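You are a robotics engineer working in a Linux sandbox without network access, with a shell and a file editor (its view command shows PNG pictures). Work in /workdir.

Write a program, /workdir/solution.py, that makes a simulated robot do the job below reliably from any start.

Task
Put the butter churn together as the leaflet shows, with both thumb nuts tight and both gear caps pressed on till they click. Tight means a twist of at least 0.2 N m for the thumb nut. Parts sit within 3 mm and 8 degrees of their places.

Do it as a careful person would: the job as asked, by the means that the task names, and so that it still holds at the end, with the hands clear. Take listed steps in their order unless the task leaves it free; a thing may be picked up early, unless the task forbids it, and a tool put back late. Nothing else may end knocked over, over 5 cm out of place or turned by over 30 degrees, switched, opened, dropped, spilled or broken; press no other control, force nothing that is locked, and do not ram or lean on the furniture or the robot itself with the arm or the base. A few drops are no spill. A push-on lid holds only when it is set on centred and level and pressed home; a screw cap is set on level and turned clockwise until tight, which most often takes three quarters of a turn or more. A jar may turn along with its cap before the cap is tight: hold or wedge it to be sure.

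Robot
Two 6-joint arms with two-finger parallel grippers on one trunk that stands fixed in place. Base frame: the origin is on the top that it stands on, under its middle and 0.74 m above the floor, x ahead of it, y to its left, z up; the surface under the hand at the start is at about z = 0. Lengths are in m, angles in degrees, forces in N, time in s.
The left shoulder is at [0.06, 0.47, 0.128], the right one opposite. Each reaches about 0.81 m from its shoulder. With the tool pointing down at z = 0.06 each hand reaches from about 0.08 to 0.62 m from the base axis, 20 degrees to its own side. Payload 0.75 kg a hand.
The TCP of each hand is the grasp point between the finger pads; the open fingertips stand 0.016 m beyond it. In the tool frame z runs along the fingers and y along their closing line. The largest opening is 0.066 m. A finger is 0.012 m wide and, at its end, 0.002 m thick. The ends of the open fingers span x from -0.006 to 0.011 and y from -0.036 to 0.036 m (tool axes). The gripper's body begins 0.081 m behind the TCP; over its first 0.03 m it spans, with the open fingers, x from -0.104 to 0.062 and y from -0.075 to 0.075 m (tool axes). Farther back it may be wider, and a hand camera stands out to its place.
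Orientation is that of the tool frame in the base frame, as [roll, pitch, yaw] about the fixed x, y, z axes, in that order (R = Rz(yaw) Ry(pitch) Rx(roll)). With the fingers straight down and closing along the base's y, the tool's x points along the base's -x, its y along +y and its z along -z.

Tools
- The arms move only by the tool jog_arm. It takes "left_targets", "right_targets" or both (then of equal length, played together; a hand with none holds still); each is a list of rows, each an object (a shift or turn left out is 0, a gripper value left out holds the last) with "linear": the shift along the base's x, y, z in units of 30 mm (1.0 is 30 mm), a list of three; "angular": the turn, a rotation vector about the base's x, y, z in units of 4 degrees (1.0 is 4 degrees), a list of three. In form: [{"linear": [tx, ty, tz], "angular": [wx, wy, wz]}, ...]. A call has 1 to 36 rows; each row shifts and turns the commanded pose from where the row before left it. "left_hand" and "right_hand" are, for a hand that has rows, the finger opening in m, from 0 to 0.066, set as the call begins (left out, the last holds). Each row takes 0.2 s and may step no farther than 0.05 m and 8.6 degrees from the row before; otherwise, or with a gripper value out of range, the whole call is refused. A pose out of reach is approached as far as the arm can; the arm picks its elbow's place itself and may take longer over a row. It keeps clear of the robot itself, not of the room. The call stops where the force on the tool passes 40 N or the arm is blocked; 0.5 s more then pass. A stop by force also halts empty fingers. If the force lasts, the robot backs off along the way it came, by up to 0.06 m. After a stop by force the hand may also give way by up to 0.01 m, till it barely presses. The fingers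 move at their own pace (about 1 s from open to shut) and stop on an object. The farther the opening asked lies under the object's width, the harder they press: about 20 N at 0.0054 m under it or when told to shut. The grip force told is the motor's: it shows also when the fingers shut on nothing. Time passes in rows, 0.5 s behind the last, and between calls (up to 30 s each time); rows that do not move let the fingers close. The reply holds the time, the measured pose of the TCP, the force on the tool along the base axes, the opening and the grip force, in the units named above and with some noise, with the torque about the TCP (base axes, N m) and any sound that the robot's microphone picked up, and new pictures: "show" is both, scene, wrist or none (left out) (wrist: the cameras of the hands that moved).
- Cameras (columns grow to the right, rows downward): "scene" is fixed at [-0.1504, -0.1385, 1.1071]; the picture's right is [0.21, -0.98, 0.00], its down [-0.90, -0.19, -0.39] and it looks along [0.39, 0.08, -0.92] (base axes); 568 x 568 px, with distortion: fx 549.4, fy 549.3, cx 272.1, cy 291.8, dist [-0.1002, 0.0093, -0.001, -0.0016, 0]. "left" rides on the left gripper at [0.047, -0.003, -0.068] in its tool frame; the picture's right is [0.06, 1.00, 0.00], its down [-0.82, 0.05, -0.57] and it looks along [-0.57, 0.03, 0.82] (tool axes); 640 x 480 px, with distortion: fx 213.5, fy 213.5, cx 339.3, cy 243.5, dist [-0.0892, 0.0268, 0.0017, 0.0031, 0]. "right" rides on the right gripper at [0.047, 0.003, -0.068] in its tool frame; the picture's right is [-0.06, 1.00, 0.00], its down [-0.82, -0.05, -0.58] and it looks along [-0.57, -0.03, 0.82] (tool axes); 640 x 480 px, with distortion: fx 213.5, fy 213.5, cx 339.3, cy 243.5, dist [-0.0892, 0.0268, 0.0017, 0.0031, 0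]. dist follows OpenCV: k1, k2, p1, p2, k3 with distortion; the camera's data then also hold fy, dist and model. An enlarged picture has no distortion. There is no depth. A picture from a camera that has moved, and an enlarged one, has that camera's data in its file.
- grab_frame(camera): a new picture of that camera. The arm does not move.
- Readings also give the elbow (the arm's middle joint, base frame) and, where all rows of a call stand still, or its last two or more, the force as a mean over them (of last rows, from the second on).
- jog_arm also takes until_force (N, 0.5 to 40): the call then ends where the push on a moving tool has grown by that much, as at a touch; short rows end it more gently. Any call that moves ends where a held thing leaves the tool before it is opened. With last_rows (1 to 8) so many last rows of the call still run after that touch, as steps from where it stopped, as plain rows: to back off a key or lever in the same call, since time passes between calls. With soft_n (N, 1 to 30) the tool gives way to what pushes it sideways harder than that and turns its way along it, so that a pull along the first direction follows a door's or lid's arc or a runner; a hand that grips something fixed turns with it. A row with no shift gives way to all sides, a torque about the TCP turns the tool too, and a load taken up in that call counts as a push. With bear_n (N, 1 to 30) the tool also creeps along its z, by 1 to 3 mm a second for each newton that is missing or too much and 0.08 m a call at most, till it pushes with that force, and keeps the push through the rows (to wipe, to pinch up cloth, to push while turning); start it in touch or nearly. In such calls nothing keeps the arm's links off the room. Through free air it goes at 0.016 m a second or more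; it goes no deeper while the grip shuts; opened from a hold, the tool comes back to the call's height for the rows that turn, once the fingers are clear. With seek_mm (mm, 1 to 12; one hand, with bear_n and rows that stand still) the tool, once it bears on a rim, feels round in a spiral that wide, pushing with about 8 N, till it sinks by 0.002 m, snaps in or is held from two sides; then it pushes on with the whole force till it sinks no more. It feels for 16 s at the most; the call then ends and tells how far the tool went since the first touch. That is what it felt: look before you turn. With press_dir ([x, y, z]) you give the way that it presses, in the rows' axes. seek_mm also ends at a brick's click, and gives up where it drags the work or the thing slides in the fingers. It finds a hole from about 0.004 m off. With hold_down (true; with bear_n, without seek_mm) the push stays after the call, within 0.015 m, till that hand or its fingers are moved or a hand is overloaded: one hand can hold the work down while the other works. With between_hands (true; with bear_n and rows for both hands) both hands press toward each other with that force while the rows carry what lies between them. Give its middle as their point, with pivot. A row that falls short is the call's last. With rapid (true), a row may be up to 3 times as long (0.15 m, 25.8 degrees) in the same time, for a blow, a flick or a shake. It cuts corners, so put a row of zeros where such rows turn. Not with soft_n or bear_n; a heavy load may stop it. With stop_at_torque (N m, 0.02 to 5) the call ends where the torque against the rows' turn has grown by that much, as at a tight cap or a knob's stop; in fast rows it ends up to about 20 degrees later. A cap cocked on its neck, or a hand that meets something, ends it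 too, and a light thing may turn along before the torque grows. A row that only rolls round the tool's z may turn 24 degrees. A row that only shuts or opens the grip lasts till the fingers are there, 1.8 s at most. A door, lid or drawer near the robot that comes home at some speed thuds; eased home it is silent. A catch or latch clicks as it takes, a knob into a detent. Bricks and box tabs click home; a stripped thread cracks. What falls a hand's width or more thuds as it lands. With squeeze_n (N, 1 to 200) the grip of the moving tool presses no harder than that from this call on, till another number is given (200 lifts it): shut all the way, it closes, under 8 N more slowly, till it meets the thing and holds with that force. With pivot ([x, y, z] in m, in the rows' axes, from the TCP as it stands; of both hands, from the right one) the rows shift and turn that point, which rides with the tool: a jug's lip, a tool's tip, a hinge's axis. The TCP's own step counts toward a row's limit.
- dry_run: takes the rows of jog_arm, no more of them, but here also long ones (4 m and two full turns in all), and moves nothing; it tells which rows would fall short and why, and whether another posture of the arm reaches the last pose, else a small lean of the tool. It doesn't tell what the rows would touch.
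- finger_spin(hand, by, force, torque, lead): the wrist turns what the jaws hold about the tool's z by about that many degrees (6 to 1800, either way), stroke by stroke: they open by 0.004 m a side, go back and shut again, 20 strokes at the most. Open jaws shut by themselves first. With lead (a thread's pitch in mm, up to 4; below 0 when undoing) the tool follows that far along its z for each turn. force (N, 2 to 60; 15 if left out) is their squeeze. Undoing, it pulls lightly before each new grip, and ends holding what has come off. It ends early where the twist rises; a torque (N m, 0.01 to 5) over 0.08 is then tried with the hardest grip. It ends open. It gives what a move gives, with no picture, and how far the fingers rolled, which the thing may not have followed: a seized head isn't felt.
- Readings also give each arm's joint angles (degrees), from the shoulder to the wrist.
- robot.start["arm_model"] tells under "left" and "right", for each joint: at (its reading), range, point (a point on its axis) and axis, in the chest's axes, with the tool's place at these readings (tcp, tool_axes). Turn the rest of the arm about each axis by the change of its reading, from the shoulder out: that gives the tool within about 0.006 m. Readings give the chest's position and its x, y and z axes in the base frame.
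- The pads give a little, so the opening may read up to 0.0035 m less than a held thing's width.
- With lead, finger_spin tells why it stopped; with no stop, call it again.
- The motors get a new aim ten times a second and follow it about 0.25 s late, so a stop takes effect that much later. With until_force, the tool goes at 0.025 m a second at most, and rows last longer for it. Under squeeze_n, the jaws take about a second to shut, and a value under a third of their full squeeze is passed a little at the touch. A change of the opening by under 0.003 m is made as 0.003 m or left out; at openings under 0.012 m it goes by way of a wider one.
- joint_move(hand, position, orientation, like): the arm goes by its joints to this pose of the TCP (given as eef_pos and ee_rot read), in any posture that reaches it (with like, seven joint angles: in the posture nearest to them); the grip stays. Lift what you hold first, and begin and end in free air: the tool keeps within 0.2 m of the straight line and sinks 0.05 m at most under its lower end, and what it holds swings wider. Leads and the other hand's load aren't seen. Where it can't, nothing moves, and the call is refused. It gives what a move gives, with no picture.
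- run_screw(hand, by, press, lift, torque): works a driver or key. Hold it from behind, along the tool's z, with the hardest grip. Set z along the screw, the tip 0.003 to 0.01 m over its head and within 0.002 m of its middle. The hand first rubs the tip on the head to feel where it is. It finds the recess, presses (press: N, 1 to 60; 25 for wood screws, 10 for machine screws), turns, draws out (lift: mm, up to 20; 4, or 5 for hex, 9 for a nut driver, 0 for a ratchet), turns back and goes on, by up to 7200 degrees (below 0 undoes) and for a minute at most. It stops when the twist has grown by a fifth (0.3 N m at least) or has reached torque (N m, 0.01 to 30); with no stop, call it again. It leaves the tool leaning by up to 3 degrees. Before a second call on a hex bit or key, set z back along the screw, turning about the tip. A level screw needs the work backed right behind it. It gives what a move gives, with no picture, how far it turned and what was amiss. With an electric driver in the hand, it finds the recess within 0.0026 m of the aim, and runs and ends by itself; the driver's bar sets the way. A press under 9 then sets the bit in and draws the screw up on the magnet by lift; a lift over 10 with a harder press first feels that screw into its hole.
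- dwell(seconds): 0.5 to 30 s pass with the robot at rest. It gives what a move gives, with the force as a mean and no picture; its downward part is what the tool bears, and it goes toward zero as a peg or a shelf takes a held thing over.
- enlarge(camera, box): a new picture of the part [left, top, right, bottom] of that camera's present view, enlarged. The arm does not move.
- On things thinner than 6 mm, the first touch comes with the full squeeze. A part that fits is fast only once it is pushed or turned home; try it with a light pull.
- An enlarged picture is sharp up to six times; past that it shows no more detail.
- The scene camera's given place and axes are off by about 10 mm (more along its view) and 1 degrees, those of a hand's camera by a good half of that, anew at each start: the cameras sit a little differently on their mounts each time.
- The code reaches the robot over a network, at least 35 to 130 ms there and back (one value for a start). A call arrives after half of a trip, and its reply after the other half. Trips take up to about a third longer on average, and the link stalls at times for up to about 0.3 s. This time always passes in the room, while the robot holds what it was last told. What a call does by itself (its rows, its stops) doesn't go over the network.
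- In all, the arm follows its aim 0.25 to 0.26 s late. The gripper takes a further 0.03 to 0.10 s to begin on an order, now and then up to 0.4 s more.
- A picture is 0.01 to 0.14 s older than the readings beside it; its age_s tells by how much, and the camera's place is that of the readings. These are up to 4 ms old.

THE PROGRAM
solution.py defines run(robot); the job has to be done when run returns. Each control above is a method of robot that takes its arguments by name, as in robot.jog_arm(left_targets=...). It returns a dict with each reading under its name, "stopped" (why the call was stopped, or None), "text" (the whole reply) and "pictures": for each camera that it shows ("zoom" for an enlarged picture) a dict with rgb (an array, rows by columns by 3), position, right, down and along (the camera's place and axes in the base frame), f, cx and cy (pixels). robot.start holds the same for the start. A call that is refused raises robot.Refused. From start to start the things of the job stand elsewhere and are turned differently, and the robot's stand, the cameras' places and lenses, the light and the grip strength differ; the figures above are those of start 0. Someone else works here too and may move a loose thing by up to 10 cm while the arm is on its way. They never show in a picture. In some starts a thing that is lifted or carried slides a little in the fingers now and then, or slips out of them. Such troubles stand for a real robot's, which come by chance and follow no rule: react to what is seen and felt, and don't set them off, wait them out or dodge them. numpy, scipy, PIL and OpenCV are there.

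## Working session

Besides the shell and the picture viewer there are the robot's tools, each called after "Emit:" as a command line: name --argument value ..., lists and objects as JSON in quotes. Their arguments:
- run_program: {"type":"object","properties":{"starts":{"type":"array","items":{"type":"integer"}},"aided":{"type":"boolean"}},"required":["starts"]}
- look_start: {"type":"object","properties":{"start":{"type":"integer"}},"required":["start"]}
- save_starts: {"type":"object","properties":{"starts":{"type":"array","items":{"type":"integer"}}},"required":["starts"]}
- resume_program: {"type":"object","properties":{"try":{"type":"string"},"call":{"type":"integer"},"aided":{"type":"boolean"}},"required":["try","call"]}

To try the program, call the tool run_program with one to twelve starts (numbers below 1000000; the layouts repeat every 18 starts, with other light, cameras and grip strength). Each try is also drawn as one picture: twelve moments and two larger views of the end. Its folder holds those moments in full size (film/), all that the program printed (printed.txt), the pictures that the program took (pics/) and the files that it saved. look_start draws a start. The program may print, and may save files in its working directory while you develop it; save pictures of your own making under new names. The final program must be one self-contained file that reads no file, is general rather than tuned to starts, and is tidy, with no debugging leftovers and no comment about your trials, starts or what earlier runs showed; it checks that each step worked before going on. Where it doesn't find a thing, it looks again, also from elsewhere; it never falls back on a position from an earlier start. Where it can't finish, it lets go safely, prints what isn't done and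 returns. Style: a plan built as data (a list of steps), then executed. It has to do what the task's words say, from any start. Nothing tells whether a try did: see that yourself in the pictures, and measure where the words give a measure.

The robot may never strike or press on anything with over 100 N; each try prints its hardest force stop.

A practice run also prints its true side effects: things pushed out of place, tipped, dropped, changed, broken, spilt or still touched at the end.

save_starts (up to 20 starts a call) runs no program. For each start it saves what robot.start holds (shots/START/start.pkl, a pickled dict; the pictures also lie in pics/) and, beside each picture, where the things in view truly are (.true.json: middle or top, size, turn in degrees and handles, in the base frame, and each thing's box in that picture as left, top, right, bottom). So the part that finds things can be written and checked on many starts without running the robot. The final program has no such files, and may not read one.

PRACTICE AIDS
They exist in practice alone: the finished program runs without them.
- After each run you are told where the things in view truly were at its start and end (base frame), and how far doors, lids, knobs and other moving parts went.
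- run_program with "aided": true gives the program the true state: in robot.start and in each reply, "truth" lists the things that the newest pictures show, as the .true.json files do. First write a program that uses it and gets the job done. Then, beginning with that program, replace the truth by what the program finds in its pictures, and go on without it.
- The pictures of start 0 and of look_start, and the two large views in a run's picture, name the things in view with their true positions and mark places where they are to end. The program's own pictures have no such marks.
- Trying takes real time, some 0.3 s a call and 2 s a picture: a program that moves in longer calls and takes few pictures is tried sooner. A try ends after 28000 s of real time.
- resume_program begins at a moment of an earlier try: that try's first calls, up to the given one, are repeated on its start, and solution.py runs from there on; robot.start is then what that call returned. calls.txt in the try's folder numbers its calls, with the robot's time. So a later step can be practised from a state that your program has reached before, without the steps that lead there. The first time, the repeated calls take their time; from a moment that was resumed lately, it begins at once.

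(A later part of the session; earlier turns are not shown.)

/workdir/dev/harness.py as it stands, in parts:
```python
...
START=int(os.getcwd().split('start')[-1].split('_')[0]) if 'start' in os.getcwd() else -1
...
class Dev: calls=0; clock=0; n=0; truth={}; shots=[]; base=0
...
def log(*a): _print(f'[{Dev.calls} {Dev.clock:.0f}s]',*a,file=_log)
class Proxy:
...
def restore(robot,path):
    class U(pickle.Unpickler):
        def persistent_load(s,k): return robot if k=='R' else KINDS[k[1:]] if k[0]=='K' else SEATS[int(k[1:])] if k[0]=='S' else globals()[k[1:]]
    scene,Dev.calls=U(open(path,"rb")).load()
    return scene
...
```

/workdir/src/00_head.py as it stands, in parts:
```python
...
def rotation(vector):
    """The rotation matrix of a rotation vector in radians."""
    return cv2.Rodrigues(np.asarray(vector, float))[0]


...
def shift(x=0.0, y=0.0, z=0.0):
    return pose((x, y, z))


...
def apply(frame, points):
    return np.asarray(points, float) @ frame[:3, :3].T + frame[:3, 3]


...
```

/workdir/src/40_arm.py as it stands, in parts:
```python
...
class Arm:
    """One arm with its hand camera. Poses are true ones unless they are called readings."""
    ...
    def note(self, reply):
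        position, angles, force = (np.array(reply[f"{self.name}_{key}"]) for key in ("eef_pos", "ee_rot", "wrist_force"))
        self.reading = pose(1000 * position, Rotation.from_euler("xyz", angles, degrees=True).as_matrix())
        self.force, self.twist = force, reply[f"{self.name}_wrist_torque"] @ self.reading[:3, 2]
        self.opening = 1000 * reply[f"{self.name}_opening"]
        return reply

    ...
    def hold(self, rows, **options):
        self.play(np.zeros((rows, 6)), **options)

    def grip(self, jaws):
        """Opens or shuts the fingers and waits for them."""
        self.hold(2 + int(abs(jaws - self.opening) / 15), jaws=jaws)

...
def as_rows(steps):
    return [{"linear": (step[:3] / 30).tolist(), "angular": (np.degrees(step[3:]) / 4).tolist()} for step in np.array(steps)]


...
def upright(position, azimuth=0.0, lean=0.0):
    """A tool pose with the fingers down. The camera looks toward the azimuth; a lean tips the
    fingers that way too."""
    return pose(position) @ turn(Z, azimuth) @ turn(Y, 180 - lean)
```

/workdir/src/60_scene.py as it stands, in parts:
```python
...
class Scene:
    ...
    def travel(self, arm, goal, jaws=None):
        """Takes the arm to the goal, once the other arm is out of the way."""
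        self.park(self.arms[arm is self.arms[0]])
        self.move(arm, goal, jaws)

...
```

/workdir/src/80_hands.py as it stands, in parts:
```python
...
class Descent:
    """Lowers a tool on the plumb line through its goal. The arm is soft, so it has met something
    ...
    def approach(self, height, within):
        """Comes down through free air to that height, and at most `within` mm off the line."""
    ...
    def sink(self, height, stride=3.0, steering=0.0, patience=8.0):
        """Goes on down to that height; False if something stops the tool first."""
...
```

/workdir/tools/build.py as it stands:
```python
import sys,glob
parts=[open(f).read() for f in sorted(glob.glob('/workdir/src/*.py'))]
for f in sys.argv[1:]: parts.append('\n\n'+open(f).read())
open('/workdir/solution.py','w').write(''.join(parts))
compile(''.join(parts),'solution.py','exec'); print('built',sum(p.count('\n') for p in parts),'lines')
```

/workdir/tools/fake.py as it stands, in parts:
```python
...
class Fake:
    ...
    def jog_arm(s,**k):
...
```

```bash
cd /workdir; for s in 0 4 12; do echo == $s; grep -v "stops so far" runs/022_start$s/log.txt | cut -c1-220; done
```

```text
== 0
[2 5s] there [ 297.4 -120.1  228.8] z [-2.  -0.6] aim [-1.   0.6] [55.3 13.8 71.7  1.3 96.2 -1.8] [1.7 3.4 1.3]
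[3 7s]    roll -120 [ 298.7 -122.   228.9] z [-1.9 -1. ] aim [-1.   0.6] [  55.1   13.8   71.7    0.9   96.4 -121.3] [ 0.2  0.7 -0.3]
[4 9s]    roll 120 [ 297.6 -121.   229.2] z [-2.2 -0.7] aim [-1.   0.6] [55.1 13.8 71.7  1.4 96.3 -3.1] [-0.2  1.9 -0.2]
[5 11s]    roll 120 [ 298.3 -122.1  229.1] z [-1.9 -0.8] aim [-1.   0.6] [ 55.1  13.6  72.    1.1  96.1 116.9] [0.6 0.7 0. ]
[6 12s]    roll -120 [ 297.7 -121.7  229.2] z [-2.1 -0.6] aim [-1.   0.6] [55.1 13.6 72.   1.3 96.1 -1.4] [1.3 3.1 0.5]
[7 14s]   >> jog_arm stopped in row 2 (right hand): the force on the tool changed by as much as was asked; the commanded pose now lies on the row's line, as far along as the tool got stopped in row 2 (right hand): the fo
[7 14s] stopped [ 298.2 -121.   230. ] z [-1.8 -0.4] aim [-1.   0.6] [55.1 13.6 71.9  1.3 96.  -1.7] [2.4 1.4 1.6]
[8 16s] held [ 298.1 -121.2  229.8] z [-1.9 -0.4] aim [-1.   0.6] [55.1 13.5 71.9  1.3 96.  -1.7] [1.4 1.6 1.3]
[9 18s]    roll -120 [ 296.6 -122.5  229.9] z [-3.5 -1.3] aim [-3.1 -0.1] [  54.7   14.3   70.9    2.1   97.9 -121.2] [-2.5 -1.2 -0.9]
[10 20s]    roll 120 [ 300.7 -120.7  225.7] z [-2.3 -0.8] aim [-1.   0.6] [54.8 14.3 71.7  1.4 96.1 -2.2] [1.9 2.5 0.7]
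[11 22s]    roll 120 [ 298.5 -123.4  229.7] z [-2.  -2.4] aim [-1.4 -1.6] [ 55.3  14.4  70.7   0.3  98.  117.8] [-2.5 -2.9 -1.4]
[12 23s]    roll -120 [ 297.8 -118.9  225.1] z [-2.1 -1.1] aim [-1.   0.6] [55.3 14.4 71.7  1.1 96.1 -0.7] [0.8 2.3 0.7]
[13 24s]   >> jog_arm stopped in row 2 (right hand): the force on the tool changed by as much as was asked; the commanded pose now lies on the row's line, as far along as the tool got stopped in row 2 (right hand): the f
[13 24s] stopped [ 297.7 -118.6  225.8] z [-2.3 -0.9] aim [-1.   0.6] [55.3 14.4 71.5  1.4 96.2 -1.3] [1.1 1.2 1.3]
[14 27s] held [ 297.7 -118.7  225.6] z [-2.4 -0.8] aim [-1.   0.6] [55.3 14.4 71.5  1.4 96.2 -1.3] [0.3 0.7 0.7]
[15 29s]    roll -120 [ 296.2 -120.8  225.9] z [-4.2 -2.1] aim [-4.2 -0.5] [  54.9   15.3   70.2    2.2   98.5 -120.6] [-2.2 -3.6 -1.5]
[16 30s]    roll 120 [ 300.2 -117.7  221. ] z [-2.6 -1.3] aim [-1.   0.6] [55.  15.1 71.3  1.4 96.1 -2.1] [2.2 2.7 1.1]
[17 32s]    roll 120 [ 297.5 -120.6  225.7] z [-2.4 -3.2] aim [-1.6 -2.8] [ 55.7  15.4  70.1   0.3  98.4 118.4] [-2.2 -2.6 -1.2]
[18 34s]    roll -120 [ 297.2 -115.8  220.6] z [-2.7 -1.3] aim [-1.   0.6] [55.5 15.1 71.4  1.5 96.1 -0.8] [2.2 3.1 0.5]
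== 4
[2 7s] there [ 294.  -134.2  228.8] z [-4.  -2.7] aim [-3.1 -1.5] [54.3 13.1 72.8  1.7 98.7 -1.3] [-1.5 -3.3 -2.5]
[3 9s]    roll -120 [ 295.  -133.7  229.7] z [-3.8 -2.8] aim [-3.1 -1.5] [  54.3   13.3   72.5    1.4   98.7 -121.1] [-2.3 -2.6 -0.8]
[4 11s]    roll 120 [ 294.5 -132.6  229.6] z [-4.1 -2.7] aim [-3.1 -1.5] [54.4 13.4 72.2  1.7 98.9 -2. ] [-0.6 -3.1 -1.6]
[5 13s]    roll 120 [ 294.8 -131.7  229.5] z [-3.9 -2.5] aim [-3.1 -1.5] [ 54.4  13.4  72.2   1.8  98.6 118. ] [-1.4 -1.6 -0.9]
[6 14s]    roll -120 [ 294.9 -131.3  229.5] z [-3.8 -2.3] aim [-3.1 -1.5] [54.4 13.5 72.2  1.8 98.6 -0.7] [-0.5  0.1 -1. ]
[7 17s] stopped [ 294.9 -131.2  229.5] z [-3.9 -2.4] aim [-3.1 -1.5] [54.4 13.5 72.2  1.8 98.6 38. ] [0.7 0.  0.6]
[8 19s] held [ 294.9 -131.2  229.4] z [-3.9 -2.4] aim [-3.1 -1.5] [54.4 13.5 72.2  1.8 98.6 38.1] [0.8 0.3 0. ]
[9 21s]    roll -120 [ 292.3 -130.6  229.4] z [-5.8 -3.5] aim [-5.  -2.2] [ 54.4  14.8  70.5   2.6 101.  -81.3] [-2.8 -3.8 -2.7]
[10 23s]    roll 120 [ 297. -130.  225.] z [-4.4 -2.8] aim [-3.1 -1.5] [54.2 14.3 71.8  2.  98.7 37.7] [1.2 1.7 0.3]
[11 24s]    roll 120 [ 295.  -133.   229.9] z [-4.  -4.5] aim [-3.4 -3.5] [ 54.7  14.5  70.7   0.7 100.8 158.2] [-2.1 -3.  -2.3]
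[12 26s]    roll -120 [ 295.  -127.4  225.2] z [-4.1 -2.9] aim [-3.1 -1.5] [54.8 14.5 71.6  1.7 98.7 39.2] [1.9 2.7 1.3]
[13 28s] stopped [ 294.8 -128.1  225.3] z [-4.2 -3. ] aim [-3.1 -1.5] [54.7 14.4 71.7  1.8 98.7 77.9] [1.7 3.2 0.8]
[14 31s] held [ 294.8 -128.3  225.5] z [-4.2 -3. ] aim [-3.1 -1.5] [54.7 14.3 71.7  1.8 98.7 78. ] [1.9 2.8 1.5]
[15 33s]    roll -120 [ 292.  -131.1  229.5] z [-7.1 -4. ] aim [-6.  -2.8] [ 54.   15.5  69.5   3.4 102.4 -41.3] [-2.1 -3.1 -1.7]
[16 35s]    roll 120 [ 297.8 -129.   225.4] z [-4.4 -2.5] aim [-3.1 -1.5] [54.1 14.5 71.5  2.1 98.6 77.8] [2.6 3.2 1.3]
[17 36s]   >> jog_arm None right hand out of reach, approached as far as the arm can: row 5 (row 5: joint 6 at its end (1 is at the shoulder); short by 0.001 m and 4.0 degrees)
[17 36s]    roll 120 [ 295.1 -132.9  229.8] z [-3.5 -5.3] aim [-3.4 -4.7] [ 55.2  14.8  70.4  -0.1 101.2 174.2] [-1.3 -3.3 -1.4]
[18 38s]    roll -120 [ 294.6 -127.8  225.1] z [-4.7 -2.6] aim [-3.1 -1.5] [54.4 14.5 71.7  2.4 98.8 55.3] [1.  1.6 0.4]
== 12
[2 6s] there [ 299.1 -126.1  227.2] z [-3.5 -0. ] aim [-2.6  1.3] [53.9 13.3 72.9  2.8 96.   3.8] [2.7 3.3 0.8]
[3 8s]    roll -120 [ 297.6 -126.7  227.4] z [-3.8 -0.2] aim [-2.6  1.3] [  53.9   13.2   72.9    2.9   96.3 -115.7] [ 0.6  1.4 -0.1]
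[4 9s]    roll 120 [ 297.6 -126.2  227.6] z [-3.7 -0.1] aim [-2.6  1.3] [53.9 13.2 72.9  2.9 96.2  2.8] [ 1.1  0.8 -0.1]
[5 11s]    roll 120 [ 297.8 -125.9  227.4] z [-3.5 -0.2] aim [-2.6  1.3] [ 54.1  13.2  72.9   2.7  96.  123.1] [ 0.1  0.3 -0.4]
[6 13s]    roll -120 [ 296.2 -125.3  227.8] z [-3.8  0.1] aim [-2.6  1.3] [54.1 13.2 72.9  3.2 96.2  3.8] [0.  1.7 0. ]
[7 15s]   >> jog_arm None right hand out of reach, approached as far as the arm can: row 5 (row 5: joint 5 at its end (1 is at the shoulder); short by 0.023 m and 0.0 degrees)
[7 15s] short [354.8 -42.2 229.6] z [-3.4  0.4] aim [-2.6  1.3] [ 54.3  47.1  14.9   3.4 119.7   4.5] [-2.1 -1.4 -0.1]
[8 16s] stopped [ 313.8 -100.5  224. ] z [-3.8  0. ] aim [-2.6  1.3] [54.1 19.8 63.8  3.2 98.6  3.7] [1.9 3.6 1.3]
[9 18s] held [ 313.3 -101.2  223.4] z [-3.9 -0. ] aim [-2.6  1.3] [54.1 19.7 64.1  3.2 98.5  3.7] [2.1 3.9 1.1]
[10 20s]    roll -120 [ 313.3 -103.2  223.9] z [-3.9 -0.5] aim [-2.6  1.3] [  54.1   19.6   64.2    2.8   98.9 -115.9] [1.3 2.  1.5]
[11 22s]    roll 120 [ 313.6 -101.9  224. ] z [-3.7 -0. ] aim [-2.6  1.3] [54.1 19.5 64.3  3.  98.4  2.7] [2.9 4.5 0.3]
[12 24s]    roll 120 [ 313.2 -104.4  225. ] z [-3.7 -0.5] aim [-2.6  1.3] [ 54.1  19.3  64.4   2.8  98.8 123.2] [-1.  -1.  -0.9]
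[13 26s]    roll -120 [ 313.4 -103.   224.9] z [-3.6  0. ] aim [-2.6  1.3] [54.1 19.3 64.5  2.9 98.4  3.9] [0.9 1.8 0.3]
[14 27s]   >> jog_arm None right hand out of reach, approached as far as the arm can: row 4 (row 4: the arm is stretched; short by 0.026 m and 0.0 degrees)
[14 27s] short [356.  -43.2 230.3] z [-3.4  0.4] aim [-2.6  1.3] [ 54.1  46.9  15.3   3.4 119.5   4.4] [-1.3 -2.1 -0.5]
[15 29s] stopped [ 313.9 -103.   226.4] z [-3.8  0.1] aim [-2.6  1.3] [53.9 19.4 64.   3.2 98.8  3.6] [2.  4.7 1.8]
[16 31s] held [ 313.3 -103.9  225.5] z [-3.8  0. ] aim [-2.6  1.3] [53.9 19.2 64.5  3.2 98.6  3.6] [2.7 2.9 1.7]
[17 33s]    roll -120 [ 313.3 -105.2  225.2] z [-3.8 -0.4] aim [-2.6  1.3] [  53.9   19.1   64.7    2.9   98.7 -116. ] [0.4 1.4 0.5]
[18 35s]    roll 120 [ 313.6 -104.5  224.2] z [-3.7  0. ] aim [-2.6  1.3] [53.9 19.1 64.9  3.  98.3  2.8] [0.2 1.6 0.4]
[19 36s]    roll 120 [ 314.5 -104.9  224.1] z [-3.4 -0.3] aim [-2.6  1.3] [ 53.9  19.   65.    2.7  98.1 122.9] [1.9 2.8 0.9]
[20 38s]    roll -120 [ 313.3 -104.7  224.4] z [-3.7 -0.1] aim [-2.6  1.3] [53.9 19.  65.   3.  98.3  4.2] [ 0.   1.7 -1. ]
```

```bash
cd /workdir && cat > dev/e9.py <<'EOF'
def run(robot):
    robot=Proxy(robot)
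    scene=restore(robot,'/workdir/runs/020_start%d/state_3.pkl'%START); Dev.calls=0
    for a in scene.arms:
        a.note(robot.start); a.aim=np.diag([-1.,1,-1]); a.jaws=66
    play=Arm.play
    def tracked(s,steps,*a,**k):
        for st in steps: s.aim=rotation(st[3:])@s.aim
        return play(s,steps,*a,**k)
    Arm.play=tracked
    arm=scene.arms[1]
    J=lambda: np.array(Dev.last['right_joint angles'])[[0,1,3,4,5,6]]
    def show(t): log(t,arm.reading[:3,3].round(1),'z',np.degrees(arm.reading[:2,2]).round(1),'aim',np.degrees(arm.aim[:2,2]).round(1),J(),arm.force)
    def rolls(a):
        for d in (-120,120):
            arm.play([np.r_[0,0,0,a*np.radians(d/6)]]*6); show('   roll %d'%d)
    post=min((apply(scene.things[0].place,(x,0,118)) for x in (78,-78)),key=lambda p:p[1])
    goal=upright(post,90)
    scene.travel(arm,shift(z=50)@goal,30); show('there')
    for k in range(2):
        d=Descent(arm,goal); d.approach(30,1); d.sink(0,6,0.5); arm.grip(0); show('gripped %.1f'%arm.opening)
        r=arm.note(robot.jog_arm(right_targets=as_rows([np.r_[0,0,0,arm.aim[:,2]*np.radians(4)]]*5),stop_at_torque=0.03))
        show('stopped'); z=arm.reading[:3,2].copy(); arm.grip(30); arm.hold(10); show('open')
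        arm.play([np.r_[0,0,10,0,0,0]]*5); show('lifted')
        log('about tracked'); rolls(arm.aim[:,2].copy()); log('about reading at stop'); rolls(z)
EOF
python3 tools/build.py dev/harness.py dev/watch.py dev/e9.py
```

```text
built 2298 lines
```

Emit:
run_program --starts '[12]' --aided true

```text
start 12: the program ran to its end; ended at 55 s after 42 calls; force stops 0; side effects: none; picture: runs/023_start12/film.png
truly, at the start (base frame, m): churn stand middle [0.268, 0.01, 0.072], turned -90.0 degrees; dasher shaft middle [0.347, 0.372, 0.081], turned -84.0 degrees; churn paddle middle [0.215, 0.338, 0.023], turned -84.0 degrees; churn paddle middle [0.308, 0.204, 0.023], turned -148.0 degrees; paddle spacer middle [0.113, 0.211, 0.007], turned -170.0 degrees; churn lid middle [0.354, -0.211, 0.031], turned 92.0 degrees; shaft bushing middle [0.16, 0.095, 0.008], turned -112.0 degrees; small gear middle [0.327, -0.472, 0.006], turned 38.0 degrees; crank wheel middle [0.11, -0.162, 0.023], turned 125.0 degrees; gear cap middle [0.378, 0.303, 0.019], turned 143.0 degrees; thumb nut middle [0.228, -0.384, 0.019], turned 91.0 degrees; gear cap middle [0.376, 0.055, 0.007], turned -112.0 degrees; thumb nut middle [0.255, -0.315, 0.019], turned 108.0 degrees; dasher board middle [0.281, 0.281, 0.018], turned -84.0 degrees; lid board middle [0.298, -0.256, 0.006], turned -87.0 degrees; churn leaflet middle [0.568, 0.002, 0.133], turned -91.0 degrees
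truly, at the end (base frame, m): churn stand middle [0.268, 0.01, 0.072], turned -90.0 degrees; dasher shaft middle [0.347, 0.372, 0.081], turned -84.0 degrees; churn paddle middle [0.215, 0.338, 0.023], turned -84.0 degrees; churn paddle middle [0.308, 0.204, 0.023], turned -148.0 degrees; paddle spacer middle [0.113, 0.211, 0.007], turned -170.0 degrees; churn lid middle [0.354, -0.211, 0.031], turned 92.0 degrees; shaft bushing middle [0.16, 0.095, 0.008], turned -112.0 degrees; small gear middle [0.327, -0.472, 0.006], turned 38.0 degrees; crank wheel middle [0.11, -0.162, 0.023], turned 125.0 degrees; gear cap middle [0.378, 0.303, 0.019], turned 143.0 degrees; thumb nut middle [0.228, -0.384, 0.019], turned 91.0 degrees; gear cap middle [0.376, 0.055, 0.007], turned -112.0 degrees; thumb nut middle [0.255, -0.315, 0.019], turned 108.0 degrees; lid board middle [0.298, -0.256, 0.006], turned -87.0 degrees; napkin middle [0.333, 0.66, 0.022], its own corners [[0.332, 0.554, 0.001], [0.273, 0.622, 0.001], [0.4, 0.739, 0.001], [0.357, 0.665, 0.043]], 23% lying open; churn leaflet middle [0.568, 0.002, 0.133], turned -91.0 degrees
```

```bash
cd /workdir; for s in 12; do echo == $s; grep -v "stops so far" runs/023_start$s/log.txt | cut -c1-220; done
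```

```text
== 12
[2 7s] there [269.5 -74.4 166.2] z [-4.  -0.6] aim [-3.2  0.8] [ 60.7  19.7  75.1   3.2  87.7 -24.7] [1.9 3.2 0.3]
[5 10s]   approach 30.0 in 3: off [ 0.5 -0.7 31. ] F [1.5 3.1 0.7] rot [-0.4  0.5  0.1] open 30.0
[12 15s]   sink 0.0 True in 7: off [-1.8 -0.   0.2] F [0.7 0.7 2.2] rot [ 0.9 -0.6  0.3] open 30.0 behind 7.5
[13 17s] gripped 10.8 [269.  -75.4 117.7] z [-1.3  0.9] aim [-1.2  1.4] [ 61.4  19.3  85.1   1.7  75.5 -24.5] [2.5 0.6 3.9]
[14 18s]   >> jog_arm stopped in row 2 (right hand): the torque grew by the amount asked; the commanded pose is now the measured one stopped in row 2 (right hand): the torque grew by the amount asked; the commanded pose 
[14 18s] stopped [269.  -75.6 117.7] z [-1.5  1. ] aim [-1.2  1.4] [ 61.3  19.3  85.1   1.8  75.6 -23.1] [ 0.4 -0.8  0.6]
[16 22s] open [269.  -75.7 117.6] z [-1.5  1. ] aim [-1.2  1.4] [ 61.3  19.3  85.1   1.8  75.6 -23.4] [ 1.1 -0.2  1.6]
[17 23s] lifted [268.6 -76.  157.2] z [-2.1 -0.1] aim [-1.2  1.4] [ 61.2  18.6  78.4   1.8  84.2 -23.4] [-0.2  0.7 -1.2]
[17 23s] about tracked
[18 25s]    roll -120 [267.4 -75.7 165.6] z [-2.8 -0.1] aim [-1.2  1.4] [  61.2   18.6   76.9    2.4   86.  -142.7] [-1.4 -1.5 -1.3]
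[19 27s]    roll 120 [271.1 -73.7 162.8] z [-1.8  0.6] aim [-1.2  1.4] [ 61.2  18.6  77.4   1.8  84.4 -23.8] [2.1 3.6 0.2]
[19 27s] about reading at stop
[20 29s]    roll -120 [267.3 -75.5 169. ] z [-3.6 -0.2] aim [-2.  1.] [  60.9   18.8   75.9    3.1   87.2 -143.2] [-0.9 -2.7 -1. ]
[21 30s]    roll 120 [271.9 -74.4 162.6] z [-1.7  0.7] aim [-1.2  1.4] [ 61.   18.5  77.6   1.8  84.3 -24. ] [2.3 4.1 0.5]
[27 35s]   approach 30.0 in 6: off [-0.8 -0.5 27.7] F [-0.6 -0.2  0.4] rot [-0.1  0.1  0.2] open 29.8
[33 40s]   sink 0.0 True in 6: off [-0.9  0.1 -1.4] F [0.4 0.1 0.7] rot [ 0.2 -0.1  0.1] open 29.8 behind 1.2
[34 41s] gripped 10.6 [268.8 -74.6 117.2] z [-2.   0.2] aim [-2.2 -0.3] [ 61.3  20.1  83.9   1.9  76.9 -24.4] [-0.3  1.1  4.7]
[35 42s]   >> jog_arm stopped in row 3 (right hand): the torque grew by the amount asked; the commanded pose is now the measured one stopped in row 3 (right hand): the torque grew by the amount asked; the commanded pose 
[35 42s] stopped [268.8 -75.  117.2] z [-2.   0.1] aim [-2.2 -0.3] [ 61.3  20.1  83.9   1.9  76.9 -22.5] [-0.5 -0.1  0.3]
[37 46s] open [268.9 -74.9 117.1] z [-2.   0.1] aim [-2.2 -0.3] [ 61.3  20.1  83.9   1.9  76.9 -22.6] [-0.3 -0.1  0.7]
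[38 48s] lifted [268.8 -75.4 156.8] z [-2.6 -1. ] aim [-2.2 -0.3] [ 61.3  19.5  77.2   1.9  85.5 -22.5] [ 0.4 -0.1 -0.7]
[38 48s] about tracked
[39 50s]    roll -120 [268.2 -74.7 168.5] z [-4.7 -1.5] aim [-2.2 -0.3] [  60.7   20.3   73.8    3.3   89.4 -142.6] [-1.6 -3.2 -0.6]
[40 51s]    roll 120 [271.4 -72.5 161.9] z [-2.2 -0.3] aim [-2.2 -0.3] [ 61.1  19.5  76.1   1.9  85.7 -23.3] [1.2 3.8 0.1]
[40 51s] about reading at stop
[41 53s]    roll -120 [268.1 -74.8 168.4] z [-4.  -1.2] aim [-1.6  0.2] [  60.9   19.8   74.5    2.9   88.6 -142.7] [-1.7 -3.5  0.2]
[42 55s]    roll 120 [271.9 -72.8 162.1] z [-2.3 -0.4] aim [-2.2 -0.3] [ 61.1  19.5  76.1   1.8  85.8 -23. ] [0.6 2.2 0.4]
```

```bash
cd /workdir && for s in 1 2 14; do echo == $s; grep -v "stops so far" runs/020_start$s/log.txt | cut -c1-250 | head -42; done
```

```text
== 1
[3 9s]   fingers left 0.96
[18 23s]   fingers right 0.96
[33 40s]   calib 0.84 [array([-1. , -0.3,  0.2,  1.8, -1.2, -1.3]), array([ 0.4,  0.1, -0.3, -2.2,  1.3, -0.2])] 2s
[33 40s]   fit find_stand stand s=0.49 n=1966 d= [-1.1  0.3 -0.7  0.1  0.2 -2.1] at [324.4 -53.3  -0.7] yaw -86 tilt 0.2
[33 40s]   things stand [324. -54.  72.] | lid [ 416. -340.   33.] | wheel [ 216. -493.   31.] | r cap [455. 268.  19.] | r cap [480. 395.   8.] | pacer [328.  94.   9.] | shing [389. 245.  20.] | b nut [ 357. -487.    7.] |  gear [450. -57.   7.] | 
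[33 40s] STEP 0 stand the shaft in the jar's bearing
[33 40s]   WAY shaft [415. 320.  81.] left cost 9.3 jaws 24 pick az -59 slant 20 slack 44 | end az -56 slant 20 slack 18 at [324. -53.  25.] 0.6s
[39 70s]   loose shaft s=0.67 n=469 d= [  0.6  -0.5   0.4  -0.2  -0.  175.8] mid [415.4 319.2  81.2] yaw 177 tilt 0  TRUE [413. 320.  81.] foot 16 yaw -90 tilt 0 [haft:0.66 haft:0.66 haft:0.67] 0.9s
[39 70s]   WAY shaft [415. 319.  81.] left cost 9.2 jaws 24 pick az 12 slant 20 slack 44 | end az -71 slant 20 slack 18 at [324. -53.  25.] 0.6s
[46 80s]   approach 36.0 in 6: off [ 0.5 -0.3 36.5] F [ 0.8 -0.7  1.8] rot [-0.2 -0.1  0.1] open 23.6
[52 85s]   sink -0.2 True in 6: off [-0.2 -0.3 -0.5] F [0.9 0.  1.8] rot [-0.   0.3  0. ] open 23.6 behind 0.0
[55 87s]   load shaft s=0.63 n=236 d= [-0.2  0.3  1.3  0.4 -0.3  2.5] mid [415.  319.4  81.4] yaw -0 tilt 0 open 6.8 grip 30.7 TRUE [413. 320.  81.] foot 16 yaw -90 tilt 0 [haft:0.63] 0.1s
[58 94s]   fit find_stand stand s=0.43 n=171 d= [ 24.7 -31.7   0.6  -0.    0.   -9. ] at [ 338.5 -207.     0.5] yaw -83 tilt 0.2
[59 96s] ## setback (stand the shaft in the jar's bearing): the left arm did not get where it was going
[61 101s] ## setback (stand the shaft in the jar's bearing): the left arm did not get where it was going
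[64 103s]   load shaft s=0.32 n=218 d= [ 13.5  -7.5   5.3   3.5 -16.2  -2.1] mid [410.8 297.2 142.9] yaw -6 tilt 19 open 11.8 grip 29.8 TRUE [431. 296. 145.] foot 82 yaw -166 tilt 33 [haft:0.27 haft:0.32] 0.3s
[65 103s] ## setback (stand the shaft in the jar's bearing): row 1 steps farther than a row can; nothing moved
[68 106s]   load shaft s=0.35 n=158 d= [ 48.4  16.    2.2  10.7 -30.1   0.9] mid [434.  316.4 122.9] yaw -2 tilt 33 open 11.0 grip 29.7 TRUE [438. 315. 124.] foot 59 yaw -164 tilt 21 [haft:0.24 haft:0.35] 0.3s
[72 110s]   load shaft s=0.38 n=231 d= [ -0.5   2.1  -0.1   3.1  -1.3 -17.1] mid [413.2 324.3 127.7] yaw -21 tilt 4 open 7.3 grip 29.8 TRUE [442. 327. 120.] foot 55 yaw -171 tilt 21 [haft:0.38 haft:0.32] 0.3s
[76 113s]   load shaft s=0.42 n=110 d= [12.1 21.  10.6  1.4 -2.5 -1.3] mid [425.9 331.7 141.2] yaw -5 tilt 2 open 7.3 grip 30.2 TRUE [443. 324. 121.] foot 58 yaw -159 tilt 26 [haft:0.33 haft:0.42] 0.3s
[87 122s] ## not done: stand the shaft in the jar's bearing
[87 122s] ## not done: slide a paddle onto the shaft
[87 122s] ## not done: slide the spacer onto the shaft
[87 122s] ## not done: slide the other paddle onto the shaft
[87 122s] ## not done: set the lid onto the posts
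[87 122s] ## not done: set a thumb nut onto the left post
[87 122s] ## not done: tighten the left thumb nut
[87 122s] ## not done: set the other thumb nut onto the right post
[87 122s] ## not done: tighten the right thumb nut
[87 122s] ## not done: slide the bushing into the lid
[87 122s] ## not done: set the crank wheel onto the lid's axle
[87 122s] ## not done: set the small gear onto the shaft
[87 122s] ## not done: set a gear cap onto the shaft
[87 122s] ## not done: press the shaft's cap home
[87 122s] ## not done: set the other gear cap onto the axle
[87 122s] ## not done: press the axle's cap home
== 2
[3 8s]   fingers left 0.93
[18 22s]   fingers right 0.96
[33 39s]   calib 0.86 [array([ 0.8,  0.1, -0.1, -0. ,  2.3,  5.3]), array([ 1. ,  0.2, -0.2, -1. , -1.5, -0.3])] 3s
[33 39s]   fit find_stand stand s=0.49 n=1978 d= [-19.4  61.2  -0.4   0.1  -0.  -25.5] at [326.4 -49.6  -0.4] yaw -79 tilt 0.1
[33 39s]   things stand [326. -50.  72.] | lid [ 427. -311.   33.] | wheel [ 246. -249.   35.] | r cap [427. 152.  19.] | r cap [469. 360.   9.] | pacer [338. 286.  19.] | shing [367. 196.  21.] | b nut [ 209. -434.   11.] |  gear [ 241. -498.    7.]
[33 39s] STEP 0 stand the shaft in the jar's bearing
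[33 39s]   WAY shaft [384. 334.  80.] left cost 9.2 jaws 24 pick az 18 slant 20 slack 41 | end az -64 slant 20 slack 18 at [326. -50.  26.] 0.6s
[39 69s]   loose shaft s=0.63 n=533 d= [  -0.3   -0.4    1.     0.2    0.3 -178.8] mid [384.1 333.2  80.8] yaw -176 tilt 0  TRUE [388. 329.  81.] foot 16 yaw -86 tilt 0 [haft:0.63 haft:0.63 haft:0.63] 0.9s
[39 69s]   WAY shaft [384. 333.  81.] left cost 9.2 jaws 24 pick az -71 slant 20 slack 44 | end az -64 slant 20 slack 18 at [326. -50.  26.] 0.6s
[44 78s]   approach 36.0 in 4: off [-0.7  0.4 36.6] F [ 3.  -0.6  1.1] rot [-0.   0.2  0.1] open 24.4
[52 84s]   sink -0.2 True in 8: off [-1.   0.7 -1.4] F [ 0.8 -0.4  1.1] rot [-0.2 -0.8 -0.1] open 24.4 behind 2.5
[55 86s]   load shaft s=0.66 n=236 d= [ 0.2 -0.3 -0.2  0.7 -0.8  0.5] mid [383.5 332.2  80.4] yaw 4 tilt 1 open 6.7 grip 30.9 TRUE [388. 329.  81.] foot 16 yaw -86 tilt 1 [haft:0.66] 0.1s
[58 93s]   fit find_stand stand s=0.14 n=104 d= [ 3.8 12.3 -0.1 -0.  -0.   8.6] at [ 420.5 -174.1   -0.1] yaw -53 tilt 0.1
[58 93s] ## setback (stand the shaft in the jar's bearing): the stand is not to be seen
[61 99s]   load shaft s=0.71 n=238 d= [ 0.9 -0.4  0.3 -0.8 -0.7  0.2] mid [380.8 335.2 126.7] yaw 5 tilt 2 open 6.7 grip 30.8 TRUE [385. 332. 127.] foot 62 yaw -85 tilt 2 [haft:0.71] 0.1s
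[66 103s]   approach 24.0 in 5: off [ 0.2 -0.1 25.5] F [ 0.4 -0.3  0.3] rot [ 0.2 -0.  -0.1] open 6.7
[70 106s]   sink 6.0 True in 4: off [-0.9 -1.3  5.3] F [ 0.3 -0.8  1.7] rot [-0.   0.  -0.3] open 6.7 behind 0.2
[74 109s]   sink -8.0 False in 4: off [ 1.3 -2.9 -0. ] F [-1.1  1.4 11.7] rot [-0.8 -0.7 -0. ] open 6.7 behind 5.7
[107 147s]   calib 0.87 [array([ 0.8,  0.1, -0.1, -0. ,  2.3,  5.2]), array([ 1.2,  0.1, -0.1, -1. , -1.6, -0.1])] 2s
[107 147s]   fit find_stand stand s=0.49 n=1987 d= [-1.2 -0.7 -0.   0.   0.1 -0.1] at [325.4 -48.6  -0. ] yaw -80 tilt 0.2
[107 147s]   things stand [325. -49.  72.] | lid [ 427. -310.   32.] | wheel [ 245. -249.   36.] | r cap [427. 152.  19.] | r cap [468. 360.  11.] | pacer [337. 286.  20.] | shing [366. 196.  21.] | b nut [ 169. -151.    6.] |  gear [ 241. -498.    6
[107 147s] STEP 0 stand the shaft in the jar's bearing
[107 147s]   WAY shaft [383. 333.  81.] left cost 9.2 jaws 24 pick az 20 slant 20 slack 42 | end az -65 slant 20 slack 19 at [325. -49.  26.] 0.6s
[113 177s]   loose shaft s=0.64 n=529 d= [ 0.8  0.5 -0.1  0.3  0.   0.8] mid [383.8 333.2  80.6] yaw 6 tilt 0  TRUE [388. 329.  81.] foot 16 yaw -85 tilt 0 [haft:0.64 haft:0.64 haft:0.64] 0.8s
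[113 177s]   WAY shaft [384. 333.  81.] left cost 9.2 jaws 24 pick az 21 slant 20 slack 43 | end az -65 slant 20 slack 19 at [325. -49.  26.] 0.5s
[127 191s]   approach 36.0 in 13: off [ 0.6  0.4 35.6] F [0.9 0.  1.2] rot [ 0.  -0.3  0.2] open 24.4
[134 196s]   sink -0.2 True in 7: off [ 0.  -0.7 -0.9] F [0.6 0.5 1.4] rot [-0.1  0.1  0.1] open 24.4 behind 0.8
[137 198s]   load shaft s=0.58 n=242 d= [-0.9 -0.6  0.5  0.1 -0.2  0.8] mid [383.7 333.4  80.9] yaw 6 tilt 0 open 6.7 grip 31.1 TRUE [388. 329.  81.] foot 16 yaw -85 tilt 0 [haft:0.58] 0.1s
[140 205s]   fit find_stand stand s=0.26 n=183 d= [-2.2 -3.9  0.3 -0.   0.   7. ] at [ 365.8 -176.3    0.3] yaw -67 tilt 0.2
[141 209s] ## setback (stand the shaft in the jar's bearing): the left arm did not get where it was going
[142 212s]   >> jog_arm None left hand out of reach, approached as far as the arm can: row 13 (row 13: the arm is stretched; short by 0.006 m and 0.0 degrees)
[144 216s]   load shaft s=0.71 n=243 d= [-2.5  1.3 -0.3  0.7  1.3  0.7] mid [382.2 334.8 141.2] yaw 6 tilt 2 open 6.7 grip 31.1 TRUE [387. 331. 141.] foot 76 yaw -85 tilt 2 [haft:0.71] 0.1s
[152 222s]   approach 24.0 in 8: off [-0.1  0.8 24.7] F [ 0.6  0.2 -1.5] rot [0.5 0.6 0.1] open 6.7
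[155 225s]   sink 6.0 False in 3: off [ 4.7 -1.4 19.8] F [ 0.8 -0.6  8.5] rot [-0.5 -1.4 -0.1] open 6.7 behind 10.5
[155 225s]   sink -8.0 False in 0: off [ 4.7 -1.4 19.8] F [ 0.8 -0.6  8.5] rot [-0.5 -1.4 -0.1] open 6.7 behind 10.5
[158 228s] STEP 0 stand the shaft in the jar's bearing
[158 228s]   WAY shaft [386. 333. 101.] left cost 28.8 jaws 24 pick az -84 slant 50 slack 45 | end az -67 slant 50 slack 13 at [ 366. -176.   26.] 1.5s
[163 238s]   loose shaft s=0.25 n=287 d= [  2.5  54.5  75.1  96.4 -18.5  16.2] mid [389.4 323.5 102.1] yaw 28 tilt 98  TRUE [341. 491.   7.] foot -9 yaw -59 tilt 94 [haft:0.11 haft:0.13 haft:0.13 haft:0.23 haft:0.25] 2.2s
[163 238s] ## setback (stand the shaft in the jar's bearing): the shaft is not where it was seen
[164 244s] ## not done: stand the shaft in the jar's bearing
[164 244s] ## not done: slide a paddle onto the shaft
[164 244s] ## not done: slide the spacer onto the shaft
== 14
[3 5s]   fingers left 0.95
[4 6s] ## setback (stand the shaft in the jar's bearing): the left arm was stopped: stopped in row 4 (left hand): the force on the tool passed its limit at 54 N (the readings are from after the stop); the commanded pose is now the measured one
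[6 9s] ## setback (stand the shaft in the jar's bearing): the left arm was stopped: stopped in row 5 (left hand): the force on the tool passed its limit at 46 N (the readings are from after the stop); the commanded pose is now the measured one
[22 25s]   fingers right 0.97
[37 44s]   calib 0.86 [array([-1.1,  0.1, -0.5,  3.1, -0.3,  0.4]), array([-0.3, -0.2,  0.1,  0.9, -1.1,  1.7])] 2s
[37 44s]   fit find_stand stand s=0.47 n=2036 d= [-143.  -128.    -0.2    0.1    0.   -24.1] at [ 321.2 -239.9   -0.2] yaw -90 tilt 0.1
[37 44s]   things stand [ 321. -240.   72.] | lid [ 425. -515.   33.] | wheel [ 159. -624.   23.] | r cap [ 433. -139.    7.] | r cap [493.  38.   9.] | pacer [ 214. -183.    6.] | shing [371. -20.  21.] | b nut [ 195. -349.    7.] |  gear [ 430. -37
[37 44s] STEP 0 stand the shaft in the jar's bearing
[37 44s]   WAY shaft [397. 113.  81.] right cost 19.4 jaws 24 pick az 65 slant 40 slack 16 | end az -30 slant 40 slack 46 at [ 321. -240.   26.] 1.2s
[42 81s]   loose shaft s=0.67 n=545 d= [-0.1 -0.2 -0.1  0.5  0.4 -2.4] mid [397.1 112.3  81.4] yaw 2 tilt 0  TRUE [394. 112.  81.] foot 16 yaw -88 tilt 0 [haft:0.67 haft:0.67 haft:0.67] 0.9s
[42 81s]   WAY shaft [397. 112.  81.] right cost 19.3 jaws 24 pick az 62 slant 40 slack 16 | end az -30 slant 40 slack 46 at [ 321. -240.   26.] 1.2s
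[46 89s]   approach 36.0 in 3: off [ 0.2 -0.1 33.5] F [0.8 3.2 0.4] rot [-0.3  0.1 -0.2] open 23.8
[54 96s]   sink -0.2 True in 8: off [-0.7  0.3 -0.8] F [-0.9  1.4  1.3] rot [ 0.6 -0.2  0.1] open 23.8 behind 6.0
[57 98s]   load shaft s=0.61 n=245 d= [ 0.3  0.4  0.2 -0.5 -0.2 -2.2] mid [396.3 112.8  81.1] yaw 0 tilt 0 open 6.8 grip 32.9 TRUE [393. 113.  81.] foot 16 yaw -88 tilt 0 [haft:0.61] 0.1s
[60 106s]   fit find_stand stand s=0.17 n=398 d= [-4.6  1.3  1.2 -0.   0.  -4. ] at [ 488.  -290.5    1.2] yaw -94 tilt 0.1
[60 106s] ## setback (stand the shaft in the jar's bearing): the stand is not to be seen
[63 111s]   load shaft s=0.66 n=246 d= [ 0.2  1.2 -0.   0.9 -0.3 -0.6] mid [393.6 107.4 113.9] yaw 2 tilt 2 open 6.8 grip 32.5 TRUE [391. 107. 113.] foot 48 yaw -87 tilt 2 [haft:0.66] 0.1s
[78 124s]   approach 24.0 in 15: off [-0.4 -0.5 22.9] F [ 1.8  2.7 -1.3] rot [-0.4 -0.1  0.1] open 6.8
[83 128s]   sink 6.0 True in 5: off [-0.2 -0.7  6. ] F [2.9 5.2 0.2] rot [ 0.4 -0.2 -0.4] open 6.8 behind 5.9
[83 128s]   sink -8.0 False in 0: off [-0.2 -0.7  6. ] F [2.9 5.2 0.2] rot [ 0.4 -0.2 -0.4] open 6.8 behind 5.9
[87 139s] ## not done: stand the shaft in the jar's bearing
[87 139s] ## not done: slide a paddle onto the shaft
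[87 139s] ## not done: slide the spacer onto the shaft
[87 139s] ## not done: slide the other paddle onto the shaft
[87 139s] ## not done: set the lid onto the posts
[87 139s] ## not done: set a thumb nut onto the left post
[87 139s] ## not done: tighten the left thumb nut
[87 139s] ## not done: set the other thumb nut onto the right post
[87 139s] ## not done: tighten the right thumb nut
[87 139s] ## not done: slide the bushing into the lid
[87 139s] ## not done: set the crank wheel onto the lid's axle
[87 139s] ## not done: set the small gear onto the shaft
[87 139s] ## not done: set a gear cap onto the shaft
[87 139s] ## not done: press the shaft's cap home
[87 139s] ## not done: set the other gear cap onto the axle
[87 139s] ## not done: press the axle's cap home
```

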